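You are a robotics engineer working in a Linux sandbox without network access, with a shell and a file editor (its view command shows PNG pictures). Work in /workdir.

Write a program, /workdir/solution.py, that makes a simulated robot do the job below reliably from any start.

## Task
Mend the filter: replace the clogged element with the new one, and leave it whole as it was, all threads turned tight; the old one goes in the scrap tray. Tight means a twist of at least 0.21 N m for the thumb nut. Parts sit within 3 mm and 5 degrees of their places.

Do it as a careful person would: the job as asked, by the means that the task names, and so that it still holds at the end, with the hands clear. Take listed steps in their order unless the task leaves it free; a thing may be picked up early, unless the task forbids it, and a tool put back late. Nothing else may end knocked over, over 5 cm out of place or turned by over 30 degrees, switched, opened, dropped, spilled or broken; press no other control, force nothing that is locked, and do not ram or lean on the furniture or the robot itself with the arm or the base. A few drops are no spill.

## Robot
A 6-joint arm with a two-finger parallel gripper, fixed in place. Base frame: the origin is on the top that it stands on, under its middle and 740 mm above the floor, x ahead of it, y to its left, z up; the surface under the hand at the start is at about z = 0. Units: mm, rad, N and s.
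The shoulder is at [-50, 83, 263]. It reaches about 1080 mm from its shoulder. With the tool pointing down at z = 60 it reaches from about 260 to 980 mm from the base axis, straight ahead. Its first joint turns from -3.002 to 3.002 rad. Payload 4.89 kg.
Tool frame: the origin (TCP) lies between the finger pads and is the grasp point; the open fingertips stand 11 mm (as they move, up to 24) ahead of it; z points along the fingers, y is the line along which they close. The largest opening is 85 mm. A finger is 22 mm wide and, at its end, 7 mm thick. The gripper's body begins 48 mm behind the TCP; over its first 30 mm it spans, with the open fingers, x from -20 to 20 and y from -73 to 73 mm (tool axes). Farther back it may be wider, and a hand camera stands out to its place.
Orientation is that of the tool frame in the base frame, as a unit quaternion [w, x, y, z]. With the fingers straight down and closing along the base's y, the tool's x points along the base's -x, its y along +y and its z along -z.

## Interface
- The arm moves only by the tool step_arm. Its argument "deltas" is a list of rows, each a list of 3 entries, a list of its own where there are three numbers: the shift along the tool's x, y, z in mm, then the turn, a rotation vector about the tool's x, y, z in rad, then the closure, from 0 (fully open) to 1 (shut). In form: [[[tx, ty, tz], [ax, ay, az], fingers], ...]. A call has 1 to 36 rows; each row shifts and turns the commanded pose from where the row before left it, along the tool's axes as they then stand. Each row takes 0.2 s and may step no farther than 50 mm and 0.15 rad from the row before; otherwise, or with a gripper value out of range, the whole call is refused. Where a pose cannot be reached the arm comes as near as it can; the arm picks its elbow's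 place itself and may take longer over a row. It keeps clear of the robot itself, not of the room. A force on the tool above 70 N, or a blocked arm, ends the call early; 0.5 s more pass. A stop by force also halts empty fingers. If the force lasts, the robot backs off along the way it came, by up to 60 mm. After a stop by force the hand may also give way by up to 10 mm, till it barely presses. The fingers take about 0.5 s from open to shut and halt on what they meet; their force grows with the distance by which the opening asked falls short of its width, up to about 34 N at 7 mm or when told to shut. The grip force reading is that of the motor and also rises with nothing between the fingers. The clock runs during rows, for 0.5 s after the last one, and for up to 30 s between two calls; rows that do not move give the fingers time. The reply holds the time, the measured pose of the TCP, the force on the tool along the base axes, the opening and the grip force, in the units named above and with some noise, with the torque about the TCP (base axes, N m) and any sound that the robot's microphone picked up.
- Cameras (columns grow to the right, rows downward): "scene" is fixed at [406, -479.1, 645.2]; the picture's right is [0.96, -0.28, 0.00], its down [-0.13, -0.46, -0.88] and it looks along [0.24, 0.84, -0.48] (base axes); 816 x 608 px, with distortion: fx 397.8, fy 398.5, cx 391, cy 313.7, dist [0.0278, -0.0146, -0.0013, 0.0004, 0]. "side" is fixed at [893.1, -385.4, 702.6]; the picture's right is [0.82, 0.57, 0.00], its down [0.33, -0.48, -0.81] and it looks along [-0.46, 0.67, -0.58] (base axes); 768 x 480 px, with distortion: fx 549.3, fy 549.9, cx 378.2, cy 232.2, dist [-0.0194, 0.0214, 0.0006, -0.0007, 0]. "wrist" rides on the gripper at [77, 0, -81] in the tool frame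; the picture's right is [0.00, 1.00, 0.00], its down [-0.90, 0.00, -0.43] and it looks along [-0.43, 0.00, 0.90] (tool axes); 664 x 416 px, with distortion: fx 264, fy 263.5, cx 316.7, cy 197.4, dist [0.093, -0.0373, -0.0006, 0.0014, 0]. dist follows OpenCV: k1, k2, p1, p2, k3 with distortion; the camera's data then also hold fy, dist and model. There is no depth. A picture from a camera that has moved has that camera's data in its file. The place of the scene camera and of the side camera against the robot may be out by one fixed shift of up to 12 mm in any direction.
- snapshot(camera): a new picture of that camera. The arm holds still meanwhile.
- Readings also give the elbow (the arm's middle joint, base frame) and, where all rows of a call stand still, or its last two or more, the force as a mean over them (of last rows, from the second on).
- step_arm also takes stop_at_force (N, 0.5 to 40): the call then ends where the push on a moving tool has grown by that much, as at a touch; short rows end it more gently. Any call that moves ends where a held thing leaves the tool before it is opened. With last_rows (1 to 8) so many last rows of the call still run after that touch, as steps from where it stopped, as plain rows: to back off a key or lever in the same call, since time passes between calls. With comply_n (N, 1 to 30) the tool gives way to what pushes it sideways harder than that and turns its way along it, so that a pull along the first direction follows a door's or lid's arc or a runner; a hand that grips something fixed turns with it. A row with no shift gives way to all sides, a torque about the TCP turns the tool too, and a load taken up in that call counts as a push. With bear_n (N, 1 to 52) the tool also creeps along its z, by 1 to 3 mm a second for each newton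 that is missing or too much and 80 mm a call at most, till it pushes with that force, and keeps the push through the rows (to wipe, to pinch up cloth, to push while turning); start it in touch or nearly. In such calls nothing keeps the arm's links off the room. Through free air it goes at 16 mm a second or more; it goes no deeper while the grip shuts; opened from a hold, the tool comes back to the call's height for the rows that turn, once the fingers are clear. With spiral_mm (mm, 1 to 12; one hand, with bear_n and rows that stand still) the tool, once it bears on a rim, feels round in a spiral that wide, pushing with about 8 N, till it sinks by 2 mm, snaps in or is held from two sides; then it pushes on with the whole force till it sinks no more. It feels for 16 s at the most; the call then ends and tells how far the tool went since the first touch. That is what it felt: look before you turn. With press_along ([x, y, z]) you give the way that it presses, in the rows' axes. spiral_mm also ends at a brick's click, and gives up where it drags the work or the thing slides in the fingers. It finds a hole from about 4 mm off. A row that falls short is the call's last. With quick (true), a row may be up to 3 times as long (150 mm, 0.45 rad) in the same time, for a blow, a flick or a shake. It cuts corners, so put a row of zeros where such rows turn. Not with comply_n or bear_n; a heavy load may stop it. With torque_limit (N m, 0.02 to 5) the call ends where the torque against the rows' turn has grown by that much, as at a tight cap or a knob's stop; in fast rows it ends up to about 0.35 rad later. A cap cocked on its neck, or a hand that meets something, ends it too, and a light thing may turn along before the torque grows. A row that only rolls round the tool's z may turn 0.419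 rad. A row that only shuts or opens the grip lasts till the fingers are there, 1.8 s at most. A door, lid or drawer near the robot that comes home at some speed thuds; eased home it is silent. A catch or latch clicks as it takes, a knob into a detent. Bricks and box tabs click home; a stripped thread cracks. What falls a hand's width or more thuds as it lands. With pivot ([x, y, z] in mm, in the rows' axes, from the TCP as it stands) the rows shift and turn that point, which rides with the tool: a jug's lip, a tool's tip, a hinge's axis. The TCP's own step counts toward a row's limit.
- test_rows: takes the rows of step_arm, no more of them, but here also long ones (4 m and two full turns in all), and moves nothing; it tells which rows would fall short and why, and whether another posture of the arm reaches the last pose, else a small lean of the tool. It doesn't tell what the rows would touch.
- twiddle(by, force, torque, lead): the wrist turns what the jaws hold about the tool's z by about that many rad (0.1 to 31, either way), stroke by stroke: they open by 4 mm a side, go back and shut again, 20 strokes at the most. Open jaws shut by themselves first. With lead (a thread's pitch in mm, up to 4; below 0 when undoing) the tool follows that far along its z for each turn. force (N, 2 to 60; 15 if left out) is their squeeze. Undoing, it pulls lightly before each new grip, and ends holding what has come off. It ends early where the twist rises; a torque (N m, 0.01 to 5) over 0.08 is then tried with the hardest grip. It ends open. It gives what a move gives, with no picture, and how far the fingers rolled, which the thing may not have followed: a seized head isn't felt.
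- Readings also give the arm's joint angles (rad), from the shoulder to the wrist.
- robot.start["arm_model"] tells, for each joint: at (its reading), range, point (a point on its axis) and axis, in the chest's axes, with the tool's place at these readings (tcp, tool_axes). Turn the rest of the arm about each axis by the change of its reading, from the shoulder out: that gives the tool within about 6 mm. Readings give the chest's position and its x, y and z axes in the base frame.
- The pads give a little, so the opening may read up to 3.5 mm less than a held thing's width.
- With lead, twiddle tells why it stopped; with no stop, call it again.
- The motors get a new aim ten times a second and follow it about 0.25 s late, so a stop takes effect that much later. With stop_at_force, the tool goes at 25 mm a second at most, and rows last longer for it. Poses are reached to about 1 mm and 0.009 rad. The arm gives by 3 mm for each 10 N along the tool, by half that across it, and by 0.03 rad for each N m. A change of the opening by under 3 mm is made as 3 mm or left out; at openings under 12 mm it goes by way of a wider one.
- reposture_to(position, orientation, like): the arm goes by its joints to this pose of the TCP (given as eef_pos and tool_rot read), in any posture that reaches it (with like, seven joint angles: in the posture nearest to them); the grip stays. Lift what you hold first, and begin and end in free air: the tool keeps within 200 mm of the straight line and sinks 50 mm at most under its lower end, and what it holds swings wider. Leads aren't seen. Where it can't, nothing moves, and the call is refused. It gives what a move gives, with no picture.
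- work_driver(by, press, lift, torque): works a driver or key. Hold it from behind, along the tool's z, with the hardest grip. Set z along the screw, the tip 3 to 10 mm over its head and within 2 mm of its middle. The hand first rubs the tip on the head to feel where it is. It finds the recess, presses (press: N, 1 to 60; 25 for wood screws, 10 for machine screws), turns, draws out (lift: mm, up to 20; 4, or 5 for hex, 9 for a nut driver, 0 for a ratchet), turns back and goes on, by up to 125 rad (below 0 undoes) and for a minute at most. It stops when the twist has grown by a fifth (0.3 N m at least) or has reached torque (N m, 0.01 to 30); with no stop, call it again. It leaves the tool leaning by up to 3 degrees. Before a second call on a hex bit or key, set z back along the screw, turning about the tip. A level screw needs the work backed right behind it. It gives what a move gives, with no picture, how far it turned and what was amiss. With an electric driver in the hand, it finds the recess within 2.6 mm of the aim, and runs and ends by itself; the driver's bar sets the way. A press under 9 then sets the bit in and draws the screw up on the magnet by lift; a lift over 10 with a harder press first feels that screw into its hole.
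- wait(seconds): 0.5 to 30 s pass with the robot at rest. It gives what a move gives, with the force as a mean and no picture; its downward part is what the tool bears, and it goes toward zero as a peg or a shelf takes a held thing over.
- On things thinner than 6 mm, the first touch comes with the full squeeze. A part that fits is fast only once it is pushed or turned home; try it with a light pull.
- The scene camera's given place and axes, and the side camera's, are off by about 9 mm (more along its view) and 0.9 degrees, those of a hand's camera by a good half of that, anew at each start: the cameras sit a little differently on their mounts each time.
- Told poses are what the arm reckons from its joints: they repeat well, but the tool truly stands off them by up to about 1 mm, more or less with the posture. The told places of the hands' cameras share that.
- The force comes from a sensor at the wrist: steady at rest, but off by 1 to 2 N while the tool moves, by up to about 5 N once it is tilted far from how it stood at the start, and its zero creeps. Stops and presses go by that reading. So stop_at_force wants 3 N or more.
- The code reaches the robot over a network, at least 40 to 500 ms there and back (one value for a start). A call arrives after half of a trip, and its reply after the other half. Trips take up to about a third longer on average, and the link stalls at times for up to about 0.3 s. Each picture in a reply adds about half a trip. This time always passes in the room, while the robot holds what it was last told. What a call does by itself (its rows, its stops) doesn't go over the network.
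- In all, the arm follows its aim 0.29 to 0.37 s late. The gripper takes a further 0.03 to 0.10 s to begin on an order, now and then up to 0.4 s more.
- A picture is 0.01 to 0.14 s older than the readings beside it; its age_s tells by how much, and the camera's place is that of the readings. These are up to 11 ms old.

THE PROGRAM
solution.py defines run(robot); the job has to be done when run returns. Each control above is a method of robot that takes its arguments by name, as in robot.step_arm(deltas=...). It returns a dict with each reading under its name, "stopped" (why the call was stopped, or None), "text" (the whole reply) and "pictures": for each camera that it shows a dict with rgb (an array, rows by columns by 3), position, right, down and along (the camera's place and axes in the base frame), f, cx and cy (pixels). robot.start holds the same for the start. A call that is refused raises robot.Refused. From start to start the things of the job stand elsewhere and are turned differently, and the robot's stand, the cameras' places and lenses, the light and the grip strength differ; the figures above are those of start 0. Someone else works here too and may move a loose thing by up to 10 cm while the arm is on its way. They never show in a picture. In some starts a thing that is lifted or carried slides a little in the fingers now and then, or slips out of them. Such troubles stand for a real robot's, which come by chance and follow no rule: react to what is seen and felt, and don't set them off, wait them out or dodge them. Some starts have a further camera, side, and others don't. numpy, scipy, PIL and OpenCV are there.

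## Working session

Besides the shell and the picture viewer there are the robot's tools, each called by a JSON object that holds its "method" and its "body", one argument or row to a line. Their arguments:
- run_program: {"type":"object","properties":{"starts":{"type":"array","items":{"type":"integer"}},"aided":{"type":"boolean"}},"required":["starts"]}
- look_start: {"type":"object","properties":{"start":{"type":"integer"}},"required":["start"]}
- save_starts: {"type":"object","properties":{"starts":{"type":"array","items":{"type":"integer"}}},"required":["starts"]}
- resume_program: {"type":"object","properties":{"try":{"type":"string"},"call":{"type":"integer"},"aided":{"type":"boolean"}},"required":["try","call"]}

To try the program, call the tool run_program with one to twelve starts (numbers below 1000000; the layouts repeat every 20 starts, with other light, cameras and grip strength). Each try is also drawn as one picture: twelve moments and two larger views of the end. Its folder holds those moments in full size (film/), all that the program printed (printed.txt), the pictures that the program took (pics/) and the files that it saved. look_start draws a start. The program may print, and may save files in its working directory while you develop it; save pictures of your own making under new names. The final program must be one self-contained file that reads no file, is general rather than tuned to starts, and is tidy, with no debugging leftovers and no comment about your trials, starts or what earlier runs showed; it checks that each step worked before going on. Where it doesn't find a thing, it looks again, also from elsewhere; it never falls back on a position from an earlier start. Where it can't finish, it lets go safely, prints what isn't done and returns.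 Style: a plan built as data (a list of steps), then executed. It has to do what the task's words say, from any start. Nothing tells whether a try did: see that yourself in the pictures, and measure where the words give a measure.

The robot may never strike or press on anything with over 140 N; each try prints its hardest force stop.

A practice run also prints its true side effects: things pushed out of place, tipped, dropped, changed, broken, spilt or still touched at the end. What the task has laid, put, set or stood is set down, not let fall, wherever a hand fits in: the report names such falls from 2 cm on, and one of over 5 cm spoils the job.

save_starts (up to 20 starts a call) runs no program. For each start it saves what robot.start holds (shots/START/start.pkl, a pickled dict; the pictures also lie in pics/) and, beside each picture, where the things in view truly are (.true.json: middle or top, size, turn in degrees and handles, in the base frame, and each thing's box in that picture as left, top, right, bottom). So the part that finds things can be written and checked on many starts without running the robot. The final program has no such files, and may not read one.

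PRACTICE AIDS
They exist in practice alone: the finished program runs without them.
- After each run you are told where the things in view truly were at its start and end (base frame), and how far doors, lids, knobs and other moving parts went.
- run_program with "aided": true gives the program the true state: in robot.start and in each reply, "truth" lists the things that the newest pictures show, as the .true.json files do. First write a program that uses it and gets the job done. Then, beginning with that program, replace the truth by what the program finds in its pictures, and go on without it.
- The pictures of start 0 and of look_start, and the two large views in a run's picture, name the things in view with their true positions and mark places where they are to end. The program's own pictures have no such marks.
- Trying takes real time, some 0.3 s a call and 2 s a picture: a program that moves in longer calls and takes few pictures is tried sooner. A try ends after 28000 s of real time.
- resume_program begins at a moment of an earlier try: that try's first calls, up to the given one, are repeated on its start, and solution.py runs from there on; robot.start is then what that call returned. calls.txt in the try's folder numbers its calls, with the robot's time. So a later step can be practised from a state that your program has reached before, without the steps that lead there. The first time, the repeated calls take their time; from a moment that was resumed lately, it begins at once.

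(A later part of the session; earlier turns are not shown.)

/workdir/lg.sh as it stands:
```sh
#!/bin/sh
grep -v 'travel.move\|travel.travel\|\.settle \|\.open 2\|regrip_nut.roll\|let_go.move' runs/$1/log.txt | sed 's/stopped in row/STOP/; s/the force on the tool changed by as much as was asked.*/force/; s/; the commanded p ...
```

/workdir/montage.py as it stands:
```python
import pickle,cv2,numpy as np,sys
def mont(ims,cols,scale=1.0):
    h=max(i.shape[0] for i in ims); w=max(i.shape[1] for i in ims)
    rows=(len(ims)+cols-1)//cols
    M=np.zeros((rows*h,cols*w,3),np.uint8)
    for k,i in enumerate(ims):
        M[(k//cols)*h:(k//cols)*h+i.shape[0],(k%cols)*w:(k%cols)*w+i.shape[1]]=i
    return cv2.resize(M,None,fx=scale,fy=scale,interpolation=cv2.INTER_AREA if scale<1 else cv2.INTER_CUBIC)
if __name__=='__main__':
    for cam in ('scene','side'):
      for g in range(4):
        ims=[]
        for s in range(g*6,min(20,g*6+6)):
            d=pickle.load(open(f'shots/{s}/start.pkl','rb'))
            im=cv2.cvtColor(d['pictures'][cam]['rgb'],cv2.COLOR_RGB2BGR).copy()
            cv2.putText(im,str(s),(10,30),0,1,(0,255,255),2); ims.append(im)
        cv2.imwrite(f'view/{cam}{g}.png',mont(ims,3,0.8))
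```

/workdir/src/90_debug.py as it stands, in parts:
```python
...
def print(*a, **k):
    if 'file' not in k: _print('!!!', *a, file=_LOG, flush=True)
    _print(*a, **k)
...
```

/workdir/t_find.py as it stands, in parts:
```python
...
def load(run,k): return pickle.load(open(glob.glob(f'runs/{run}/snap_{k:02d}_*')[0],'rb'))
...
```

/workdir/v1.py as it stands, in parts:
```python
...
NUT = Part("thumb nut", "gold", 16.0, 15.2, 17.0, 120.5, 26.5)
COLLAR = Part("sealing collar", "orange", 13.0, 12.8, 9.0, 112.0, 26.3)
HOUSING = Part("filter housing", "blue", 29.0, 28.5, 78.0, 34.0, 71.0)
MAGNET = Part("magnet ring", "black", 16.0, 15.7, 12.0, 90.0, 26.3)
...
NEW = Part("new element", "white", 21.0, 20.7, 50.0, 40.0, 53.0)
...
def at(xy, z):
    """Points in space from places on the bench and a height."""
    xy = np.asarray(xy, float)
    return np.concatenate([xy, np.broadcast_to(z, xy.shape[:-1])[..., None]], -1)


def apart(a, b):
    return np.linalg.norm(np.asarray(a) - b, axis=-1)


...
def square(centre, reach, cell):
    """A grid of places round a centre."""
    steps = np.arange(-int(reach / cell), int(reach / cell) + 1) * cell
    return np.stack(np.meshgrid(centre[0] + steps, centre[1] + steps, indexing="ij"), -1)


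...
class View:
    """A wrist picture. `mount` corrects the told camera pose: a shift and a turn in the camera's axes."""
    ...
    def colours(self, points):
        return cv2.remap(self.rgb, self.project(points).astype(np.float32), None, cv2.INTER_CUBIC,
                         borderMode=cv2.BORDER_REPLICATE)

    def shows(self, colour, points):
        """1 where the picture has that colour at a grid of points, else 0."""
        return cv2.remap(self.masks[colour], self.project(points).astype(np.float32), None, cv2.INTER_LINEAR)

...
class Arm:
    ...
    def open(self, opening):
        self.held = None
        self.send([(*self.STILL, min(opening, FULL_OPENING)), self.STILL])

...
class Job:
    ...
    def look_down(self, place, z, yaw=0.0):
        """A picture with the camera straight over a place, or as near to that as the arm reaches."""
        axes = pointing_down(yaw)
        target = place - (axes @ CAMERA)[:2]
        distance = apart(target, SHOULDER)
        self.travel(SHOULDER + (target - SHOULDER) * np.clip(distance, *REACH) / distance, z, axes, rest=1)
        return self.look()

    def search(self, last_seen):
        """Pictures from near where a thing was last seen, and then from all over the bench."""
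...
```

{"method": "run_program", "body": {
  "starts": [2,3,4,5,6,7,8,9,10,11,12,13],
  "aided": true
}}

```text
start 2: the program ran to its end; ended at 626 s after 423 calls; force stops 0; side effects: none; picture: runs/013_start2/film.png
truly, at the start (base frame, mm): new element middle [723.0, 134.0, 25.0], turned -2.0 degrees; filter housing middle [500.0, 140.0, 73.0], turned 0.0 degrees; sealing collar middle [500.0, 140.0, 116.0], turned 0.0 degrees; thumb nut middle [500.0, 140.0, 129.0], turned 0.0 degrees; scrap tray top [663.0, 33.0, 4.0], turned 176.0 degrees
truly, at the end (base frame, mm): new element middle [501.0, 140.0, 65.0], turned -2.0 degrees; filter housing middle [500.0, 140.0, 73.0], turned -11.0 degrees; sealing collar middle [500.0, 140.0, 116.0], turned 0.0 degrees; thumb nut middle [500.0, 140.0, 129.0], turned 140.0 degrees; clogged element middle [665.0, 33.0, 29.0], turned 0.0 degrees; scrap tray top [663.0, 33.0, 4.0], turned 176.0 degrees; scrap tray middle [663.0, 33.0, 15.0], turned -4.0 degrees; torch middle [880.0, -35.0, 22.0], turned -13.0 degrees
The filter is whole again with the new element, and the old one is in the scrap tray.

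start 3: the program ran to its end; ended at 586 s after 407 calls; force stops 0; side effects: none; picture: runs/013_start3/film.png
truly, at the start (base frame, mm): new element middle [598.0, 45.0, 25.0], turned -87.0 degrees; filter housing middle [500.0, 140.0, 73.0], turned 0.0 degrees; sealing collar middle [500.0, 140.0, 116.0], turned 0.0 degrees; thumb nut middle [500.0, 140.0, 129.0], turned 0.0 degrees; scrap tray top [674.0, 183.0, 4.0], turned -40.0 degrees
truly, at the end (base frame, mm): new element middle [501.0, 140.0, 65.0], turned -86.0 degrees; filter housing middle [500.0, 140.0, 73.0], turned -34.0 degrees; sealing collar middle [500.0, 140.0, 116.0], turned 0.0 degrees; thumb nut middle [500.0, 140.0, 129.0], turned -166.0 degrees; clogged element middle [674.0, 184.0, 29.0], turned 0.0 degrees; scrap tray top [674.0, 183.0, 4.0], turned -40.0 degrees; scrap tray middle [674.0, 183.0, 15.0], turned 140.0 degrees; leaflet middle [556.0, 428.0, 133.0], turned 6.0 degrees; torch middle [880.0, -35.0, 22.0], turned -13.0 degrees
The filter is whole again with the new element, and the old one is in the scrap tray.

start 4: the program ran to its end; ended at 240 s after 141 calls; force stops 0; side effects: filter seal is still touched; picture: runs/013_start4/film.png
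truly, at the start (base frame, mm): new element middle [437.0, 81.0, 25.0], turned 100.0 degrees; filter housing middle [400.0, 190.0, 73.0], turned 0.0 degrees; sealing collar middle [400.0, 190.0, 116.0], turned 0.0 degrees; thumb nut middle [400.0, 190.0, 129.0], turned 0.0 degrees; scrap tray top [650.0, 300.0, 4.0], turned 180.0 degrees; scrap tray middle [650.0, 300.0, 15.0], turned 0.0 degrees; leaflet middle [383.0, 502.0, 133.0], turned -2.0 degrees
truly, at the end (base frame, mm): new element middle [437.0, 81.0, 25.0], turned 100.0 degrees; filter housing middle [400.0, 190.0, 73.0], turned 0.0 degrees; sealing collar middle [323.0, 78.0, 44.0], turned 0.0 degrees; thumb nut middle [287.0, 265.0, 9.0], turned 149.0 degrees; scrap tray top [650.0, 300.0, 4.0], turned 180.0 degrees; scrap tray middle [650.0, 300.0, 15.0], turned 0.0 degrees; leaflet middle [383.0, 502.0, 133.0], turned -2.0 degrees
the sealing collar didn't come down where it should: trying again
the sealing collar didn't come down where it should: trying again
the sealing collar didn't come down where it should: trying again
the sealing collar didn't come down where it should: trying again
the sealing collar didn't come down where it should: giving up
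Stopped because it failed too often. Not done: park (sealing collar), park (filter housing), park (magnet ring), scrap (clogged element), fit (new element), fit (magnet ring), fit (filter housing), fit (sealing collar), fit (thumb nut), screw_down (thumb nut), tighten (thumb nut), inspect (thumb nut).
the sealing collar didn't come down where it should: trying again
the sealing collar didn't come down where it should: trying again
the sealing collar didn't come down where it should: trying again
the sealing collar didn't come down where it should: trying again
the sealing collar didn't come down where it should: giving up
The hand could not be taken clear because it failed too often.

start 5: the program ran to its end; ended at 634 s after 396 calls; force stops 0; side effects: none; picture: runs/013_start5/film.png
truly, at the start (base frame, mm): new element middle [749.0, 74.0, 25.0], turned 84.0 degrees; filter housing middle [550.0, 140.0, 73.0], turned 0.0 degrees; sealing collar middle [550.0, 140.0, 116.0], turned 0.0 degrees; thumb nut middle [550.0, 140.0, 129.0], turned 0.0 degrees; scrap tray top [800.0, 250.0, 4.0], turned 180.0 degrees
truly, at the end (base frame, mm): new element middle [551.0, 140.0, 65.0], turned 84.0 degrees; filter housing middle [550.0, 140.0, 73.0], turned -11.0 degrees; sealing collar middle [551.0, 140.0, 116.0], turned -11.0 degrees; thumb nut middle [550.0, 140.0, 129.0], turned 141.0 degrees; clogged element middle [799.0, 251.0, 29.0], turned 0.0 degrees; scrap tray top [800.0, 250.0, 4.0], turned -180.0 degrees; scrap tray middle [800.0, 250.0, 15.0], turned 0.0 degrees; torch middle [930.0, -35.0, 22.0], turned -13.0 degrees; leaflet middle [485.0, 408.0, 133.0], turned 16.0 degrees
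The filter is whole again with the new element, and the old one is in the scrap tray.

start 6: the program ran to its end; ended at 233 s after 121 calls; force stops 0; side effects: filter nut is still touched; picture: runs/013_start6/film.png
truly, at the start (base frame, mm): new element middle [486.0, 162.0, 25.0], turned -88.0 degrees; filter housing middle [400.0, 90.0, 73.0], turned 0.0 degrees; sealing collar middle [400.0, 90.0, 116.0], turned 0.0 degrees; thumb nut middle [400.0, 90.0, 129.0], turned 0.0 degrees; scrap tray top [650.0, 200.0, 4.0], turned 180.0 degrees; scrap tray middle [650.0, 200.0, 15.0], turned 0.0 degrees
truly, at the end (base frame, mm): new element middle [486.0, 162.0, 25.0], turned -88.0 degrees; filter housing middle [400.0, 90.0, 73.0], turned 0.0 degrees; sealing collar middle [400.0, 90.0, 117.0], turned 0.0 degrees; thumb nut middle [288.0, 166.0, 22.0], turned -141.0 degrees; scrap tray top [650.0, 200.0, 4.0], turned 180.0 degrees; leaflet middle [344.0, 408.0, 133.0], turned -7.0 degrees; scrap tray middle [650.0, 200.0, 15.0], turned 0.0 degrees
the thumb nut didn't come down where it should: trying again
the thumb nut didn't come down where it should: trying again
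the thumb nut didn't come down where it should: trying again
the thumb nut didn't come down where it should: trying again
the thumb nut didn't come down where it should: giving up
Stopped because it failed too often. Not done: park (thumb nut), park (sealing collar), park (filter housing), park (magnet ring), scrap (clogged element), fit (new element), fit (magnet ring), fit (filter housing), fit (sealing collar), fit (thumb nut), screw_down (thumb nut), tighten (thumb nut), inspect (thumb nut).
the thumb nut didn't come down where it should: trying again
the thumb nut didn't come down where it should: trying again
the thumb nut didn't come down where it should: trying again
the thumb nut didn't come down where it should: trying again
the thumb nut didn't come down where it should: giving up
The hand could not be taken clear because it failed too often.

start 7: the program ran to its end; ended at 749 s after 410 calls; force stops 0; side effects: none; picture: runs/013_start7/film.png
truly, at the start (base frame, mm): new element middle [693.0, 278.0, 25.0], turned 68.0 degrees; filter housing middle [550.0, 240.0, 73.0], turned 0.0 degrees; sealing collar middle [550.0, 240.0, 116.0], turned 0.0 degrees; thumb nut middle [550.0, 240.0, 129.0], turned 0.0 degrees; scrap tray top [800.0, 350.0, 4.0], turned 180.0 degrees; leaflet middle [424.0, 460.0, 133.0], turned -11.0 degrees
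truly, at the end (base frame, mm): new element middle [550.0, 240.0, 65.0], turned 52.0 degrees; filter housing middle [550.0, 240.0, 73.0], turned 0.0 degrees; sealing collar middle [550.0, 240.0, 116.0], turned -11.0 degrees; thumb nut middle [550.0, 240.0, 129.0], turned 130.0 degrees; clogged element middle [801.0, 351.0, 29.0], turned 0.0 degrees; scrap tray top [800.0, 350.0, 4.0], turned 180.0 degrees; scrap tray middle [800.0, 350.0, 15.0], turned 0.0 degrees; torch middle [930.0, 65.0, 22.0], turned -13.0 degrees
The filter is whole again with the new element, and the old one is in the scrap tray.

start 8: the program ran to its end; ended at 629 s after 408 calls; force stops 0; side effects: none; picture: runs/013_start8/film.png
truly, at the start (base frame, mm): new element middle [705.0, 34.0, 25.0], turned -52.0 degrees; filter housing middle [550.0, 90.0, 73.0], turned 0.0 degrees; sealing collar middle [550.0, 90.0, 116.0], turned 0.0 degrees; thumb nut middle [550.0, 90.0, 129.0], turned 0.0 degrees; scrap tray top [770.0, 156.0, 4.0], turned 30.0 degrees; leaflet middle [577.0, 384.0, 133.0], turned -4.0 degrees
truly, at the end (base frame, mm): new element middle [551.0, 89.0, 65.0], turned -52.0 degrees; filter housing middle [550.0, 89.0, 73.0], turned 22.0 degrees; sealing collar middle [550.0, 89.0, 116.0], turned -11.0 degrees; thumb nut middle [550.0, 90.0, 129.0], turned -159.0 degrees; clogged element middle [770.0, 156.0, 29.0], turned 0.0 degrees; scrap tray top [770.0, 156.0, 4.0], turned 30.0 degrees; scrap tray middle [770.0, 156.0, 15.0], turned -150.0 degrees; leaflet middle [577.0, 384.0, 133.0], turned -4.0 degrees; torch middle [930.0, -85.0, 22.0], turned -13.0 degrees
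The filter is whole again with the new element, and the old one is in the scrap tray.

start 9: the program ran to its end; ended at 665 s after 416 calls; force stops 0; side effects: none; picture: runs/013_start9/film.png
truly, at the start (base frame, mm): new element middle [821.0, 176.0, 25.0], turned -21.0 degrees; filter housing middle [500.0, 240.0, 73.0], turned 0.0 degrees; sealing collar middle [500.0, 240.0, 116.0], turned 0.0 degrees; thumb nut middle [500.0, 240.0, 129.0], turned 0.0 degrees; scrap tray top [616.0, 149.0, 4.0], turned 119.0 degrees
truly, at the end (base frame, mm): new element middle [501.0, 240.0, 65.0], turned -21.0 degrees; filter housing middle [500.0, 240.0, 73.0], turned 0.0 degrees; sealing collar middle [500.0, 240.0, 116.0], turned 0.0 degrees; thumb nut middle [500.0, 240.0, 129.0], turned -179.0 degrees; clogged element middle [616.0, 149.0, 29.0], turned 0.0 degrees; scrap tray top [616.0, 149.0, 4.0], turned 119.0 degrees; scrap tray middle [616.0, 149.0, 15.0], turned -61.0 degrees; torch middle [880.0, 65.0, 22.0], turned -13.0 degrees; leaflet middle [461.0, 440.0, 133.0], turned 16.0 degrees
The filter is whole again with the new element, and the old one is in the scrap tray.

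start 10: the program ran to its end; ended at 190 s after 121 calls; force stops 0; side effects: none; picture: runs/013_start10/film.png
truly, at the start (base frame, mm): new element middle [658.0, 164.0, 25.0], turned 72.0 degrees; filter housing middle [550.0, 190.0, 73.0], turned 0.0 degrees; sealing collar middle [550.0, 190.0, 116.0], turned 0.0 degrees; thumb nut middle [550.0, 190.0, 129.0], turned 0.0 degrees; scrap tray top [800.0, 300.0, 4.0], turned 180.0 degrees
truly, at the end (base frame, mm): new element middle [658.0, 164.0, 25.0], turned 72.0 degrees; filter housing middle [550.0, 190.0, 73.0], turned 0.0 degrees; sealing collar middle [550.0, 190.0, 117.0], turned 0.0 degrees; thumb nut middle [66.0, 101.0, 16.0], turned 19.0 degrees; scrap tray top [800.0, 300.0, 4.0], turned 180.0 degrees; scrap tray middle [800.0, 300.0, 15.0], turned 0.0 degrees; torch middle [930.0, 15.0, 22.0], turned -13.0 degrees
the thumb nut slipped out of the fingers: trying again
Stopped because the thumb nut is nowhere to be seen standing. Not done: park (thumb nut), park (sealing collar), park (filter housing), park (magnet ring), scrap (clogged element), fit (new element), fit (magnet ring), fit (filter housing), fit (sealing collar), fit (thumb nut), screw_down (thumb nut), tighten (thumb nut), inspect (thumb nut).

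start 11: the program ran to its end; ended at 628 s after 403 calls; force stops 0; side effects: none; picture: runs/013_start11/film.png
truly, at the start (base frame, mm): new element middle [821.0, 113.0, 25.0], turned -61.0 degrees; filter housing middle [500.0, 90.0, 73.0], turned 0.0 degrees; sealing collar middle [500.0, 90.0, 116.0], turned 0.0 degrees; thumb nut middle [500.0, 90.0, 129.0], turned 0.0 degrees; scrap tray top [626.0, 109.0, 4.0], turned 92.0 degrees; leaflet middle [440.0, 361.0, 133.0], turned 17.0 degrees
truly, at the end (base frame, mm): new element middle [500.0, 90.0, 65.0], turned -49.0 degrees; filter housing middle [500.0, 89.0, 73.0], turned -12.0 degrees; sealing collar middle [501.0, 90.0, 116.0], turned -23.0 degrees; thumb nut middle [500.0, 90.0, 129.0], turned -159.0 degrees; clogged element middle [626.0, 108.0, 29.0], turned 0.0 degrees; scrap tray top [626.0, 109.0, 4.0], turned 92.0 degrees; scrap tray middle [626.0, 109.0, 15.0], turned -88.0 degrees; leaflet middle [440.0, 361.0, 133.0], turned 17.0 degrees; torch middle [880.0, -85.0, 22.0], turned -13.0 degrees
the sealing collar slipped out of the fingers: trying again
the fingers missed the new element: trying again
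The filter is whole again with the new element, and the old one is in the scrap tray.

start 12: the program ran to its end; ended at 366 s after 243 calls; force stops 0; side effects: none; picture: runs/013_start12/film.png
truly, at the start (base frame, mm): new element middle [484.0, 415.0, 25.0], turned 149.0 degrees; filter housing middle [500.0, 240.0, 73.0], turned 0.0 degrees; sealing collar middle [500.0, 240.0, 116.0], turned 0.0 degrees; thumb nut middle [500.0, 240.0, 129.0], turned 0.0 degrees; scrap tray top [750.0, 350.0, 4.0], turned 180.0 degrees; leaflet middle [508.0, 568.0, 133.0], turned 1.0 degrees
truly, at the end (base frame, mm): new element middle [501.0, 240.0, 65.0], turned 148.0 degrees; magnet ring middle [628.0, 180.0, 6.0], turned 0.0 degrees; filter housing middle [543.0, 112.0, 39.0], turned 0.0 degrees; sealing collar middle [388.0, 317.0, 5.0], turned 0.0 degrees; thumb nut middle [386.0, 164.0, 9.0], turned -160.0 degrees; clogged element middle [751.0, 350.0, 29.0], turned 0.0 degrees; scrap tray top [750.0, 350.0, 4.0], turned 180.0 degrees; torch middle [880.0, 65.0, 22.0], turned -13.0 degrees; scrap tray middle [750.0, 350.0, 15.0], turned 0.0 degrees
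Stopped because the magnet ring is nowhere to be seen standing. Not done: fit (magnet ring), fit (filter housing), fit (sealing collar), fit (thumb nut), screw_down (thumb nut), tighten (thumb nut), inspect (thumb nut).

start 13: the program ran to its end; ended at 840 s after 409 calls; force stops 0; side effects: none; picture: runs/013_start13/film.png
truly, at the start (base frame, mm): new element middle [783.0, 172.0, 25.0], turned -99.0 degrees; filter housing middle [550.0, 190.0, 73.0], turned 0.0 degrees; sealing collar middle [550.0, 190.0, 116.0], turned 0.0 degrees; thumb nut middle [550.0, 190.0, 129.0], turned 0.0 degrees; scrap tray top [800.0, 300.0, 4.0], turned 180.0 degrees; leaflet middle [436.0, 381.0, 133.0], turned -7.0 degrees
truly, at the end (base frame, mm): new element middle [551.0, 189.0, 65.0], turned -156.0 degrees; filter housing middle [550.0, 189.0, 73.0], turned -11.0 degrees; sealing collar middle [551.0, 190.0, 116.0], turned 11.0 degrees; thumb nut middle [550.0, 190.0, 129.0], turned -173.0 degrees; clogged element middle [800.0, 303.0, 29.0], turned 0.0 degrees; scrap tray top [800.0, 300.0, 4.0], turned 180.0 degrees; scrap tray middle [800.0, 300.0, 15.0], turned 0.0 degrees; torch middle [930.0, 15.0, 22.0], turned -13.0 degrees
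The filter is whole again with the new element, and the old one is in the scrap tray.
```

```bash
cd /workdir; for s in 4 6; do echo "--- $s"; grep -m2 -B7 -A1 'come down' runs/013_start$s/log.txt | cut -c1-330 | head -9; done; echo '--- 10'; grep -B5 -A8 -m1 'slipped' runs/013_start10/log.txt | cut -c1-420;  echo '--- 11'; ./lg.sh 013_start11 330 | grep -B9 -A9  'slipped\|missed' ; grep -B3 'slipped' runs/013_start11/log.txt | cut -c1-400; echo '--- 12'; ./lg.sh 013_start12 | sed -n "/===== fit \['magnet/,\$p" | head -20
```

```text
--- 4
109 t 199.2 park.take.draw_off.feel 6 {'stop_at_force': 12.0} p [399.2, 189.9, 164.1] F [0.2, 0.3, -1.2] T [-0.03, 0.04, -0.01] w 25.9 j6 0.155 
       free_place [] -> [323.57  78.1 ]
110 t 200.3 park.set_down.travel.travel.move 1  p [398.6, 190.0, 187.4] F [0.0, 0.2, -1.2] T [0.01, -0.02, 0.0] w 25.9 j6 0.155 
111 t 202.0 park.set_down.travel.travel.move 4  p [322.6, 78.2, 186.7] F [0.4, 0.6, -0.3] T [-0.07, 0.04, -0.01] w 25.9 j6 -0.225 
112 t 203.4 park.set_down.travel.travel.move 3  p [323.2, 78.1, 96.6] F [0.7, 0.0, -0.1] T [0.02, 0.07, 0.01] w 25.9 j6 -0.225 
113 t 203.4 SNAP park.set_down.look ('HELD', array([ 0.8, -0.1,  0.2]), 'tilt', 0)
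114 t 206.0 park.set_down.lower.feel 13 {'stop_at_force': 5.0} p [323.5, 78.1, 67.0] F [0.2, 0.1, -0.6] T [0.03, 0.03, 0.0] w 25.9 j6 -0.223 out of reach, approached as far as the arm can: row 7 (row 7: the arm would meet the robot's body; short by 4.0 mm and 0.0 rad)
!!! the sealing collar didn't come down where it should: trying again
       free_place [] -> [323.57  78.1 ]
--- 6
===== park ['thumb nut'] axis [399.48  90.1 ] mount [-3.62 -3.04 -4.74] [-0.2   0.73 -0.28] offset [ 0.   0.  26.5]
       free_place [] -> [287.48 166.1 ]
81 t 148.7 park.set_down.travel.travel.move 1  p [399.2, 90.0, 186.4] F [0.1, -0.2, -1.5] T [0.01, 0.01, 0.0] w 31.6 j6 -0.14 
82 t 150.3 park.set_down.travel.travel.move 4  p [286.2, 165.5, 186.0] F [0.6, -0.4, -1.3] T [0.05, 0.06, 0.01] w 31.6 j6 0.127 
83 t 151.8 park.set_down.travel.travel.move 3  p [286.6, 166.0, 97.2] F [0.1, 0.0, -0.9] T [0.0, 0.0, 0.04] w 31.6 j6 0.127 
84 t 151.8 SNAP park.set_down.look ('HELD', array([-0.6,  0. ,  0.8]), 'tilt', 0)
85 t 155.2 park.set_down.lower.feel 13 {'stop_at_force': 5.0} p [286.6, 165.8, 42.2] F [-0.1, -0.3, -0.4] T [0.02, -0.02, 0.03] w 31.6 j6 0.127 out of reach, approached as far as the arm can: row 12 (row 12: the arm would meet the robot's body; short by 3.0 mm and 0.0 rad)
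!!! the thumb nut didn't come down where it should: trying again
       free_place [] -> [287.48 166.1 ]
--- 10
97 t 159.2 unscrew.roll 7  p [550.4, 189.3, 163.3] F [-0.5, 0.2, -0.4] T [-0.04, -0.06, 0.0] w 32.0 j6 0.106 
===== park ['thumb nut'] axis [550.23 189.5 ] mount [-4.42  2.2  -4.86] [-0.65  0.2   0.2 ] offset [ 0.   0.  26.5]
       free_place [] -> [438.23 113.5 ]
98 t 160.2 park.set_down.travel.travel.move 1  p [550.8, 189.2, 186.2] F [-0.7, 0.0, -0.9] T [0.0, -0.1, -0.01] w 32.0 j6 0.105 
99 t 161.6 park.set_down.travel.travel.move 4  p [438.7, 113.8, 186.3] F [-0.1, -0.1, 0.0] T [0.02, 0.01, 0.01] w 0.0 j6 -0.063 stopped in row 4: the held thing left the tool; the commanded pose is now the measured one
!!! the thumb nut slipped out of the fingers: trying again
100 t 163.3 park.take.open 2  p [438.4, 113.7, 186.2] F [0.13, 0.16, -0.12] T [-0.01, 0.07, 0.01] w 85.1 j6 -0.061 
101 t 165.0 park.take.sits_on_stud.travel.travel.move 5  p [550.1, 189.7, 184.7] F [-0.8, 0.1, -0.2] T [-0.03, -0.11, 0.0] w 85.1 j6 0.105 
102 t 165.0 SNAP park.take.sits_on_stud.look 
       measure ['thumb nut', 137.5, array([550.23, 189.5 ]), 6.0] -> None
       sits_on_stud ['thumb nut'] -> False
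103 t 167.1 park.take.locate.search.move 6  p [549.7, 188.7, 401.1] F [-0.5, -0.3, -0.8] T [0.03, -0.06, -0.01] w 85.1 j6 0.103 
104 t 168.8 park.take.locate.search.look_down.travel.travel.move 5  p [456.4, 79.8, 400.0] F [0.1, 0.1, 0.1] T [-0.01, 0.03, 0.0] w 85.1 j6 -0.147 
105 t 168.8 SNAP park.take.locate.search.look_down.look 
--- 11
===== park ['sealing collar'] axis [500.01  90.1 ] mount [ 4.46 -0.08 14.39] [0.28 0.04 0.06] offset [ 0.   0.  26.5]
88 t 157.2 SNAP park.take.sits_on_stud.look 
       measure ['sealing collar', 121.0, ([500.01,  90.1 ]), 6.0] -> [499.73  89.57] r 12.60 sup 1.00
       sits_on_stud ['sealing collar'] -> True
90 t 160.2 park.take.grasp.feel 3 {'saf': 5.0} p [500.1, 89.9, 137.9] F [-0.4, 0.4, 0.5] Tz 0.01 w 48.1 j6 -0.106 
91 t 162.6 park.take.grasp.grasp 7  p [500.2, 89.9, 138.1] F [-0.37, 0.41, 0.77] Tz 0.0 w 26.0 j6 -0.106 
92 t 162.6 SNAP park.take.look ('HELD', ([-0.2,  0.1,  0.7]), 'tilt', 0)
93 t 164.7 park.take.draw_off.feel 6 {'saf': 12.0} p [499.8, 90.2, 164.2] F [-0.4, 0.4, -0.3] Tz -0.01 w 26.0 j6 -0.106 
       free_place [] -> [544.01 -37.9 ]
!!! the sealing collar slipped out of the fingers: trying again
98 t 170.9 SNAP park.take.sits_on_stud.look 
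       measure ['sealing collar', 121.0, ([500.01,  90.1 ]), 6.0] -> None
       sits_on_stud ['sealing collar'] -> False
99 t 173.0 park.take.locate.search.move 6  p [499.4, 90.2, 400.0] F [-0.6, 0.4, -0.3] Tz -0.01 w 85.1 j6 -0.096 
101 t 174.3 SNAP park.take.locate.search.look_down.look 
       spot ['sealing collar'] -> [546.28 -42.49]
103 t 177.2 SNAP park.take.locate.look_down.look 
       measure ['sealing collar', 9.0, ([546.28, -42.49]), 20.0] -> [546.96 -41.48] r 12.50 sup 1.00
106 t 184.4 park.take.grasp.feel 20 {'saf': 5.0} p [546.8, -41.1, 26.2] F [-0.1, 0.5, 0.6] Tz 0.0 w 48.5 j6 -0.358 
--
       in_tray ['clogged element'] -> True
===== fit ['new element'] axis [500.01  90.1 ] mount [ 4.46 -0.08 14.39] [0.28 0.04 0.06] offset [-0.51  0.   53.7 ]
194 t 302.5 fit.take.locate.search.move 3  p [658.0, 108.9, 399.8] F [-0.6, 0.8, 0.1] Tz 0.0 w 84.7 j6 -0.037 
196 t 304.6 SNAP fit.take.locate.search.look_down.look 
       spot ['new element'] -> [821.   111.32]
198 t 308.6 SNAP fit.take.locate.look_down.look 
       measure ['new element', 50.0, ([821.  , 111.32]), 20.0] -> [820.9  113.41] r 20.55 sup 1.00
205 t 319.1 fit.take.grasp.feel 15 {'saf': 5.0} p [820.6, 113.3, 53.3] F [-0.5, 0.8, 0.1] Tz 0.02 w 64.0 j6 0.562 
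206 t 321.6 fit.take.grasp.grasp 7  p [820.6, 113.3, 53.2] F [-0.55, 0.89, 0.22] Tz 0.01 w 0.0 j6 0.562 
!!! the fingers missed the new element: trying again
210 t 326.8 SNAP fit.take.locate.search.look_down.look 
       spot ['new element'] -> [756.92  41.04]
212 t 329.2 SNAP fit.take.locate.look_down.look 
       measure ['new element', 50.0, ([756.92,  41.04]), 20.0] -> [756.62  41.27] r 20.55 sup 1.00
216 t 336.3 fit.take.grasp.feel 15 {'saf': 5.0} p [756.4, 41.1, 52.7] F [-0.3, 1.2, 0.8] Tz 0.0 w 64.4 j6 -0.138 
217 t 338.6 fit.take.grasp.grasp 7  p [756.4, 41.1, 52.9] F [-0.46, 1.05, 0.6] Tz 0.0 w 41.6 j6 -0.138 
218 t 338.6 SNAP fit.take.look ('HELD', ([-0.4, -1.1,  0.1]), 'tilt', 0)
219 t 339.9 fit.take.move 2  p [756.4, 41.0, 73.1] F [-0.5, 0.9, -0.5] Tz 0.0 w 41.6 j6 -0.138 
223 t 344.5 SNAP fit.thread_on.look ('HELD', ([ 0.4, -0.3,  0.3]), 'tilt', 0)
       free_place [] -> [544.01 -37.9 ]
94 t 165.6 park.set_down.travel.travel.move 1  p [499.8, 90.3, 187.4] F [-0.4, 0.5, -0.4] T [-0.09, -0.07, -0.01] w 26.0 j6 -0.106 
95 t 167.4 park.set_down.travel.travel.move 4  p [544.4, -37.9, 187.0] F [-0.7, 0.6, 0.4] T [-0.09, -0.1, 0.0] w 15.2 j6 -0.365 heard: thud; stopped in row 4: the held thing left the tool; the commanded pose is now the measured one
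!!! the sealing collar slipped out of the fingers: trying again
--- 12
===== fit ['magnet ring'] axis [499.25 240.7 ] mount [ 3.11 -1.23 -1.78] [0.23 0.24 0.04] offset [ 0.39  0.   53.2 ]
210 t 319.1 SNAP fit.take.locate.search.look_down.look 
       spot ['magnet ring'] -> [627.54 181.25]
212 t 321.1 SNAP fit.take.locate.look_down.look 
       measure ['magnet ring', 12.0, ([627.54, 181.25]), 20.0] -> None
214 t 323.6 SNAP fit.take.locate.search.look_down.look 
       spot ['magnet ring'] -> [626.82 182.11]
216 t 326.2 SNAP fit.take.locate.look_down.look 
       measure ['magnet ring', 12.0, ([626.82, 182.11]), 20.0] -> None
217 t 328.3 fit.take.locate.search.move 6  p [702.8, 180.6, 399.9] F [0.0, 0.0, 0.0] Tz 0.01 w 85.2 j6 0.072 
219 t 330.6 SNAP fit.take.locate.search.look_down.look 
       spot ['magnet ring'] -> [626.82 182.31]
221 t 333.6 SNAP fit.take.locate.look_down.look 
       measure ['magnet ring', 12.0, ([626.82, 182.31]), 20.0] -> None
222 t 335.7 fit.take.locate.search.move 6  p [702.9, 180.8, 399.4] F [-0.1, 0.4, -0.6] Tz 0.0 w 85.2 j6 0.073 
224 t 337.0 SNAP fit.take.locate.search.look_down.look 
       spot ['magnet ring'] -> [627.22 181.91]
226 t 339.5 SNAP fit.take.locate.look_down.look 
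       measure ['magnet ring', 12.0, ([627.22, 181.91]), 20.0] -> None
227 t 341.5 fit.take.locate.search.move 6  p [703.4, 180.5, 399.2] F [0.8, 0.3, -0.2] Tz 0.0 w 85.2 j6 0.072 
```

```bash
cd /workdir; for s in 2 3 4 5 6 7 8 9 10 11 12 13; do echo "--- $s"; grep HELD runs/013_start$s/log.txt | sed 's/array//; s/SNAP//' | python3 -c "
import sys,re
for l in sys.stdin:
    m=re.search(r'\[(.*)\]\), .tilt., (\S+)\)',l); v=[float(x) for x in m.group(1).split(',')]
    if max(map(abs,v))>1.8 or float(m.group(2))>1: print(l.strip())
"; grep spiral runs/013_start$s/log.txt | cut -c1-260; done; for s in 2 3 5 7 8 9 11 13; do echo $s $(./lg.sh 013_start$s | grep ' tighten 2' | grep -o 'Tz [^ ]*' | cut -c4-) touch $(grep 'touch_nut \[\]' runs/013_start$s/log.txt | cut -d'>' -f2); done
```

```text
--- 2
--- 3
--- 4
95 t 176.9  park.set_down.look ('HELD', ([ 0. ,  0.4, -3.6]), 'tilt', 1)
--- 5
--- 6
--- 7
--- 8
--- 9
--- 10
--- 11
--- 12
90 t 152.9  park.set_down.look ('HELD', ([-2. , -0.5,  0.5]), 'tilt', 0)
--- 13
235 t 464.1  fit.thread_on.look ('HELD', ([ 0.1, -0.4, -4.3]), 'tilt', 1)
240 t 488.5 fit.thread_on 3 {'bear_n': 6.0, 'spiral_mm': 4.0} p [551.1, 190.7, 120.7] F [-0.28, 0.95, 4.92] T [0.05, 0.02, 0.01] w 31.5 j6 0.108 the tool went since the first touch: [0.8, 1.2, 0.0]; stopped in row 3: it sank and bears again, or is held from tw
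241 t 506.3 fit.thread_on 3 {'bear_n': 6.0, 'spiral_mm': 7.0} p [550.9, 190.5, 120.6] F [0.09, -0.09, 4.95] T [0.16, -0.04, 0.0] w 31.5 j6 0.106 the tool went since the first touch: [-0.1, -0.2, -0.1]
2 0.15 0.12 0.22 0.19 0.25 0.25 0.37 0.39 touch 162.0 161.7
3 0.07 0.09 0.13 0.13 0.19 0.19 0.21 0.16 0.14 0.19 0.32 0.36 touch 161.4 161.4
5 0.26 0.19 0.16 0.14 0.24 0.31 0.33 touch 162.1 162.1
7 0.16 0.2 0.24 0.27 0.3 0.37 touch 162.0 161.8
8 0.23 0.19 0.19 0.2 0.28 0.34 touch 162.0 161.8
9 0.2 0.26 0.32 0.29 touch 162.1 162.2
11 0.22 0.17 0.11 0.27 0.32 0.34 touch 162.3 162.2
13 0.12 0.11 0.16 0.19 0.24 0.26 0.22 0.37 0.35 touch 162.3 162.2
```

```bash
cd /workdir
ls runs/013_start10/film runs/013_start10/pics | tr '\n' ' '; python3 - <<'E'
import json
for s in (10,11):
  for l in open(f'runs/013_start{s}/truth.jsonl'):
    d=json.loads(l)
    if 97<d['n']<112: print(s,d['n'],[(t['name'],t.get('centre'),t.get('tilt')) for t in d['truth'] if t['name'] in('thumb nut','sealing collar')])
E
ls runs/013_start12/pics | grep png | sed -n '28,36p'; head -3 runs/013_start12/calls.txt
```

```text
runs/013_start10/film: 00_0s.png 01_19s.png 02_32s.png 03_51s.png 04_65s.png 05_80s.png 06_91s.png 07_110s.png 08_126s.png 09_149s.png 10_169s.png 11_190s.png  runs/013_start10/pics: 000_scene.json 000_scene.png 000_side.json 000_side.png 000_wrist.json 000_wrist.png 003_wrist.json 003_wrist.png 005_wrist.json 005_wrist.png 008_wrist.json 008_wrist.png 010_wrist.json 010_wrist.png 013_wrist.json 013_wrist.png 016_wrist.json 016_wrist.png 018_wrist.json 018_wrist.png 021_wrist.json 021_wrist.png 023_wrist.json 023_wrist.png 126_wrist.json 126_wrist.png 130_wrist.json 130_wrist.png 133_wrist.json 133_wrist.png 136_wrist.json 136_wrist.png 140_wrist.json 140_wrist.png 143_wrist.json 143_wrist.png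 146_wrist.json 146_wrist.png 10 102 [('sealing collar', [550.0, 190.0, 117.0], 0), ('thumb nut', [66.0, 101.0, 16.0], 86)]
10 105 [('sealing collar', [550.0, 190.0, 117.0], 0), ('thumb nut', [66.0, 101.0, 16.0], 85)]
10 108 [('sealing collar', [550.0, 190.0, 117.0], 0), ('thumb nut', [66.0, 101.0, 16.0], 85)]
10 111 [('sealing collar', [550.0, 190.0, 117.0], 0), ('thumb nut', [66.0, 102.0, 16.0], 85)]
11 98 [('sealing collar', [547.0, -41.0, 5.0], 0), ('thumb nut', [388.0, 14.0, 9.0], 0)]
11 101 [('sealing collar', [547.0, -41.0, 5.0], 0), ('thumb nut', [388.0, 14.0, 9.0], 0)]
11 103 [('sealing collar', [547.0, -41.0, 5.0], 0), ('thumb nut', [388.0, 14.0, 9.0], 0)]
11 108 [('sealing collar', [547.0, -42.0, 5.0], 0), ('thumb nut', [388.0, 14.0, 9.0], 0)]
192_wrist.png
197_wrist.png
199_wrist.png
202_wrist.png
211_wrist.png
213_wrist.png
214_wrist.png
217_wrist.png
219_wrist.png
1 0.9 s step_arm
2 3.4 s step_arm
3 3.5 s snapshot
```

View /workdir/runs/013_start10/film.png

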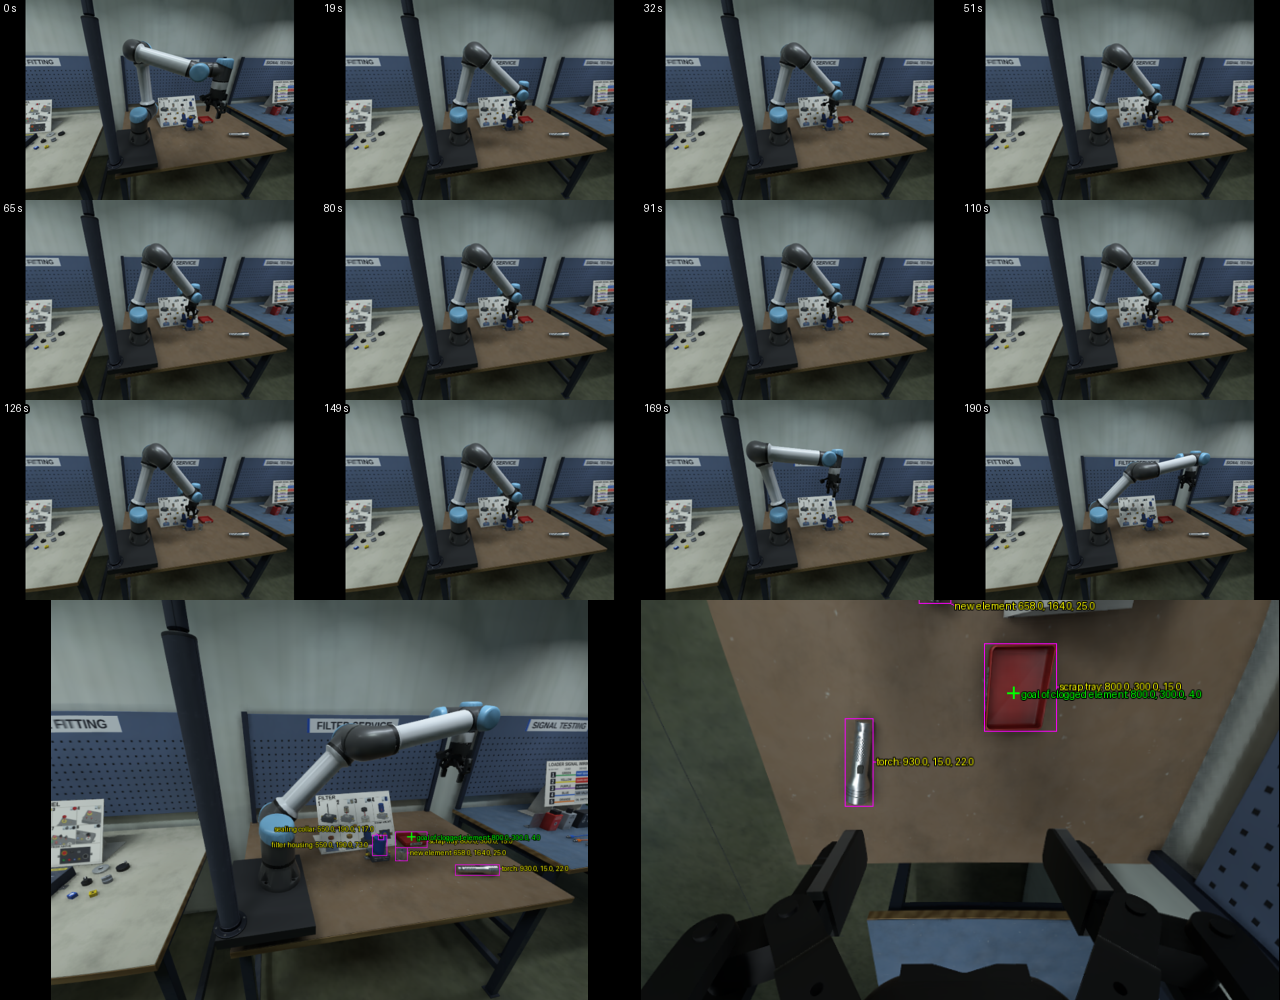

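```bash
cd /workdir; cat > data.py <<'E'
import json,glob,cv2,numpy as np
def shots(run):
    metas=[json.loads(l) for l in open(f'runs/{run}/truth.jsonl')]
    files=sorted([f for f in glob.glob(f'runs/{run}/pics/*_wrist.png') if '/000_' not in f],key=lambda f:int(f.split('/')[-1].split('_')[0]))
    files=files[len(files)-len(metas):]
    for m,f in zip(metas,files): m['file']=f; m['T']={t['name']:t for t in (m['truth'] or []) if 'centre' in t}
    return metas
def pic(m):
    p=json.load(open(m['file'][:-3]+'json')); p['rgb']=cv2.imread(m['file'])[...,::-1].copy(); return p
E
cat > t_col.py <<'E'
from v1 import *
from data import *
from montage import mont
ims=[]
for s in (2,3,5,7,8,9,11,12,13):
    M=shots(f'013_start{s}')
    for part in (NEW,MAGNET,HOUSING,COLLAR,NUT):
        best=None
        for m in M:
            if m['who'].endswith('locate.look_down.look') and part.name in m['T']:
                p=pic(m); c=m['T'][part.name]['centre']
                if apart(p['position'][:2],c[:2])<15 and c[2]<45: best=(m,p,c); break
        if best is None: ims+= [np.zeros((141,141,3),np.uint8)]*2; continue
        m,p,c=best; v=View(p,np.array(m['mount'])); g=at(square(c,35,0.5),part.height)
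        im=np.clip(v.colours(g),0,255).astype(np.uint8)[...,::-1]; k=v.shows(part.colour,g); b=v.shows('bench',g)
        ims+=[im,np.dstack([k*255,k*255+b*90,k*255]).clip(0,255).astype(np.uint8)]
cv2.imwrite('view/a.png',mont(ims,10,1))
E
python3 t_col.py
```

```text
(no output)
```

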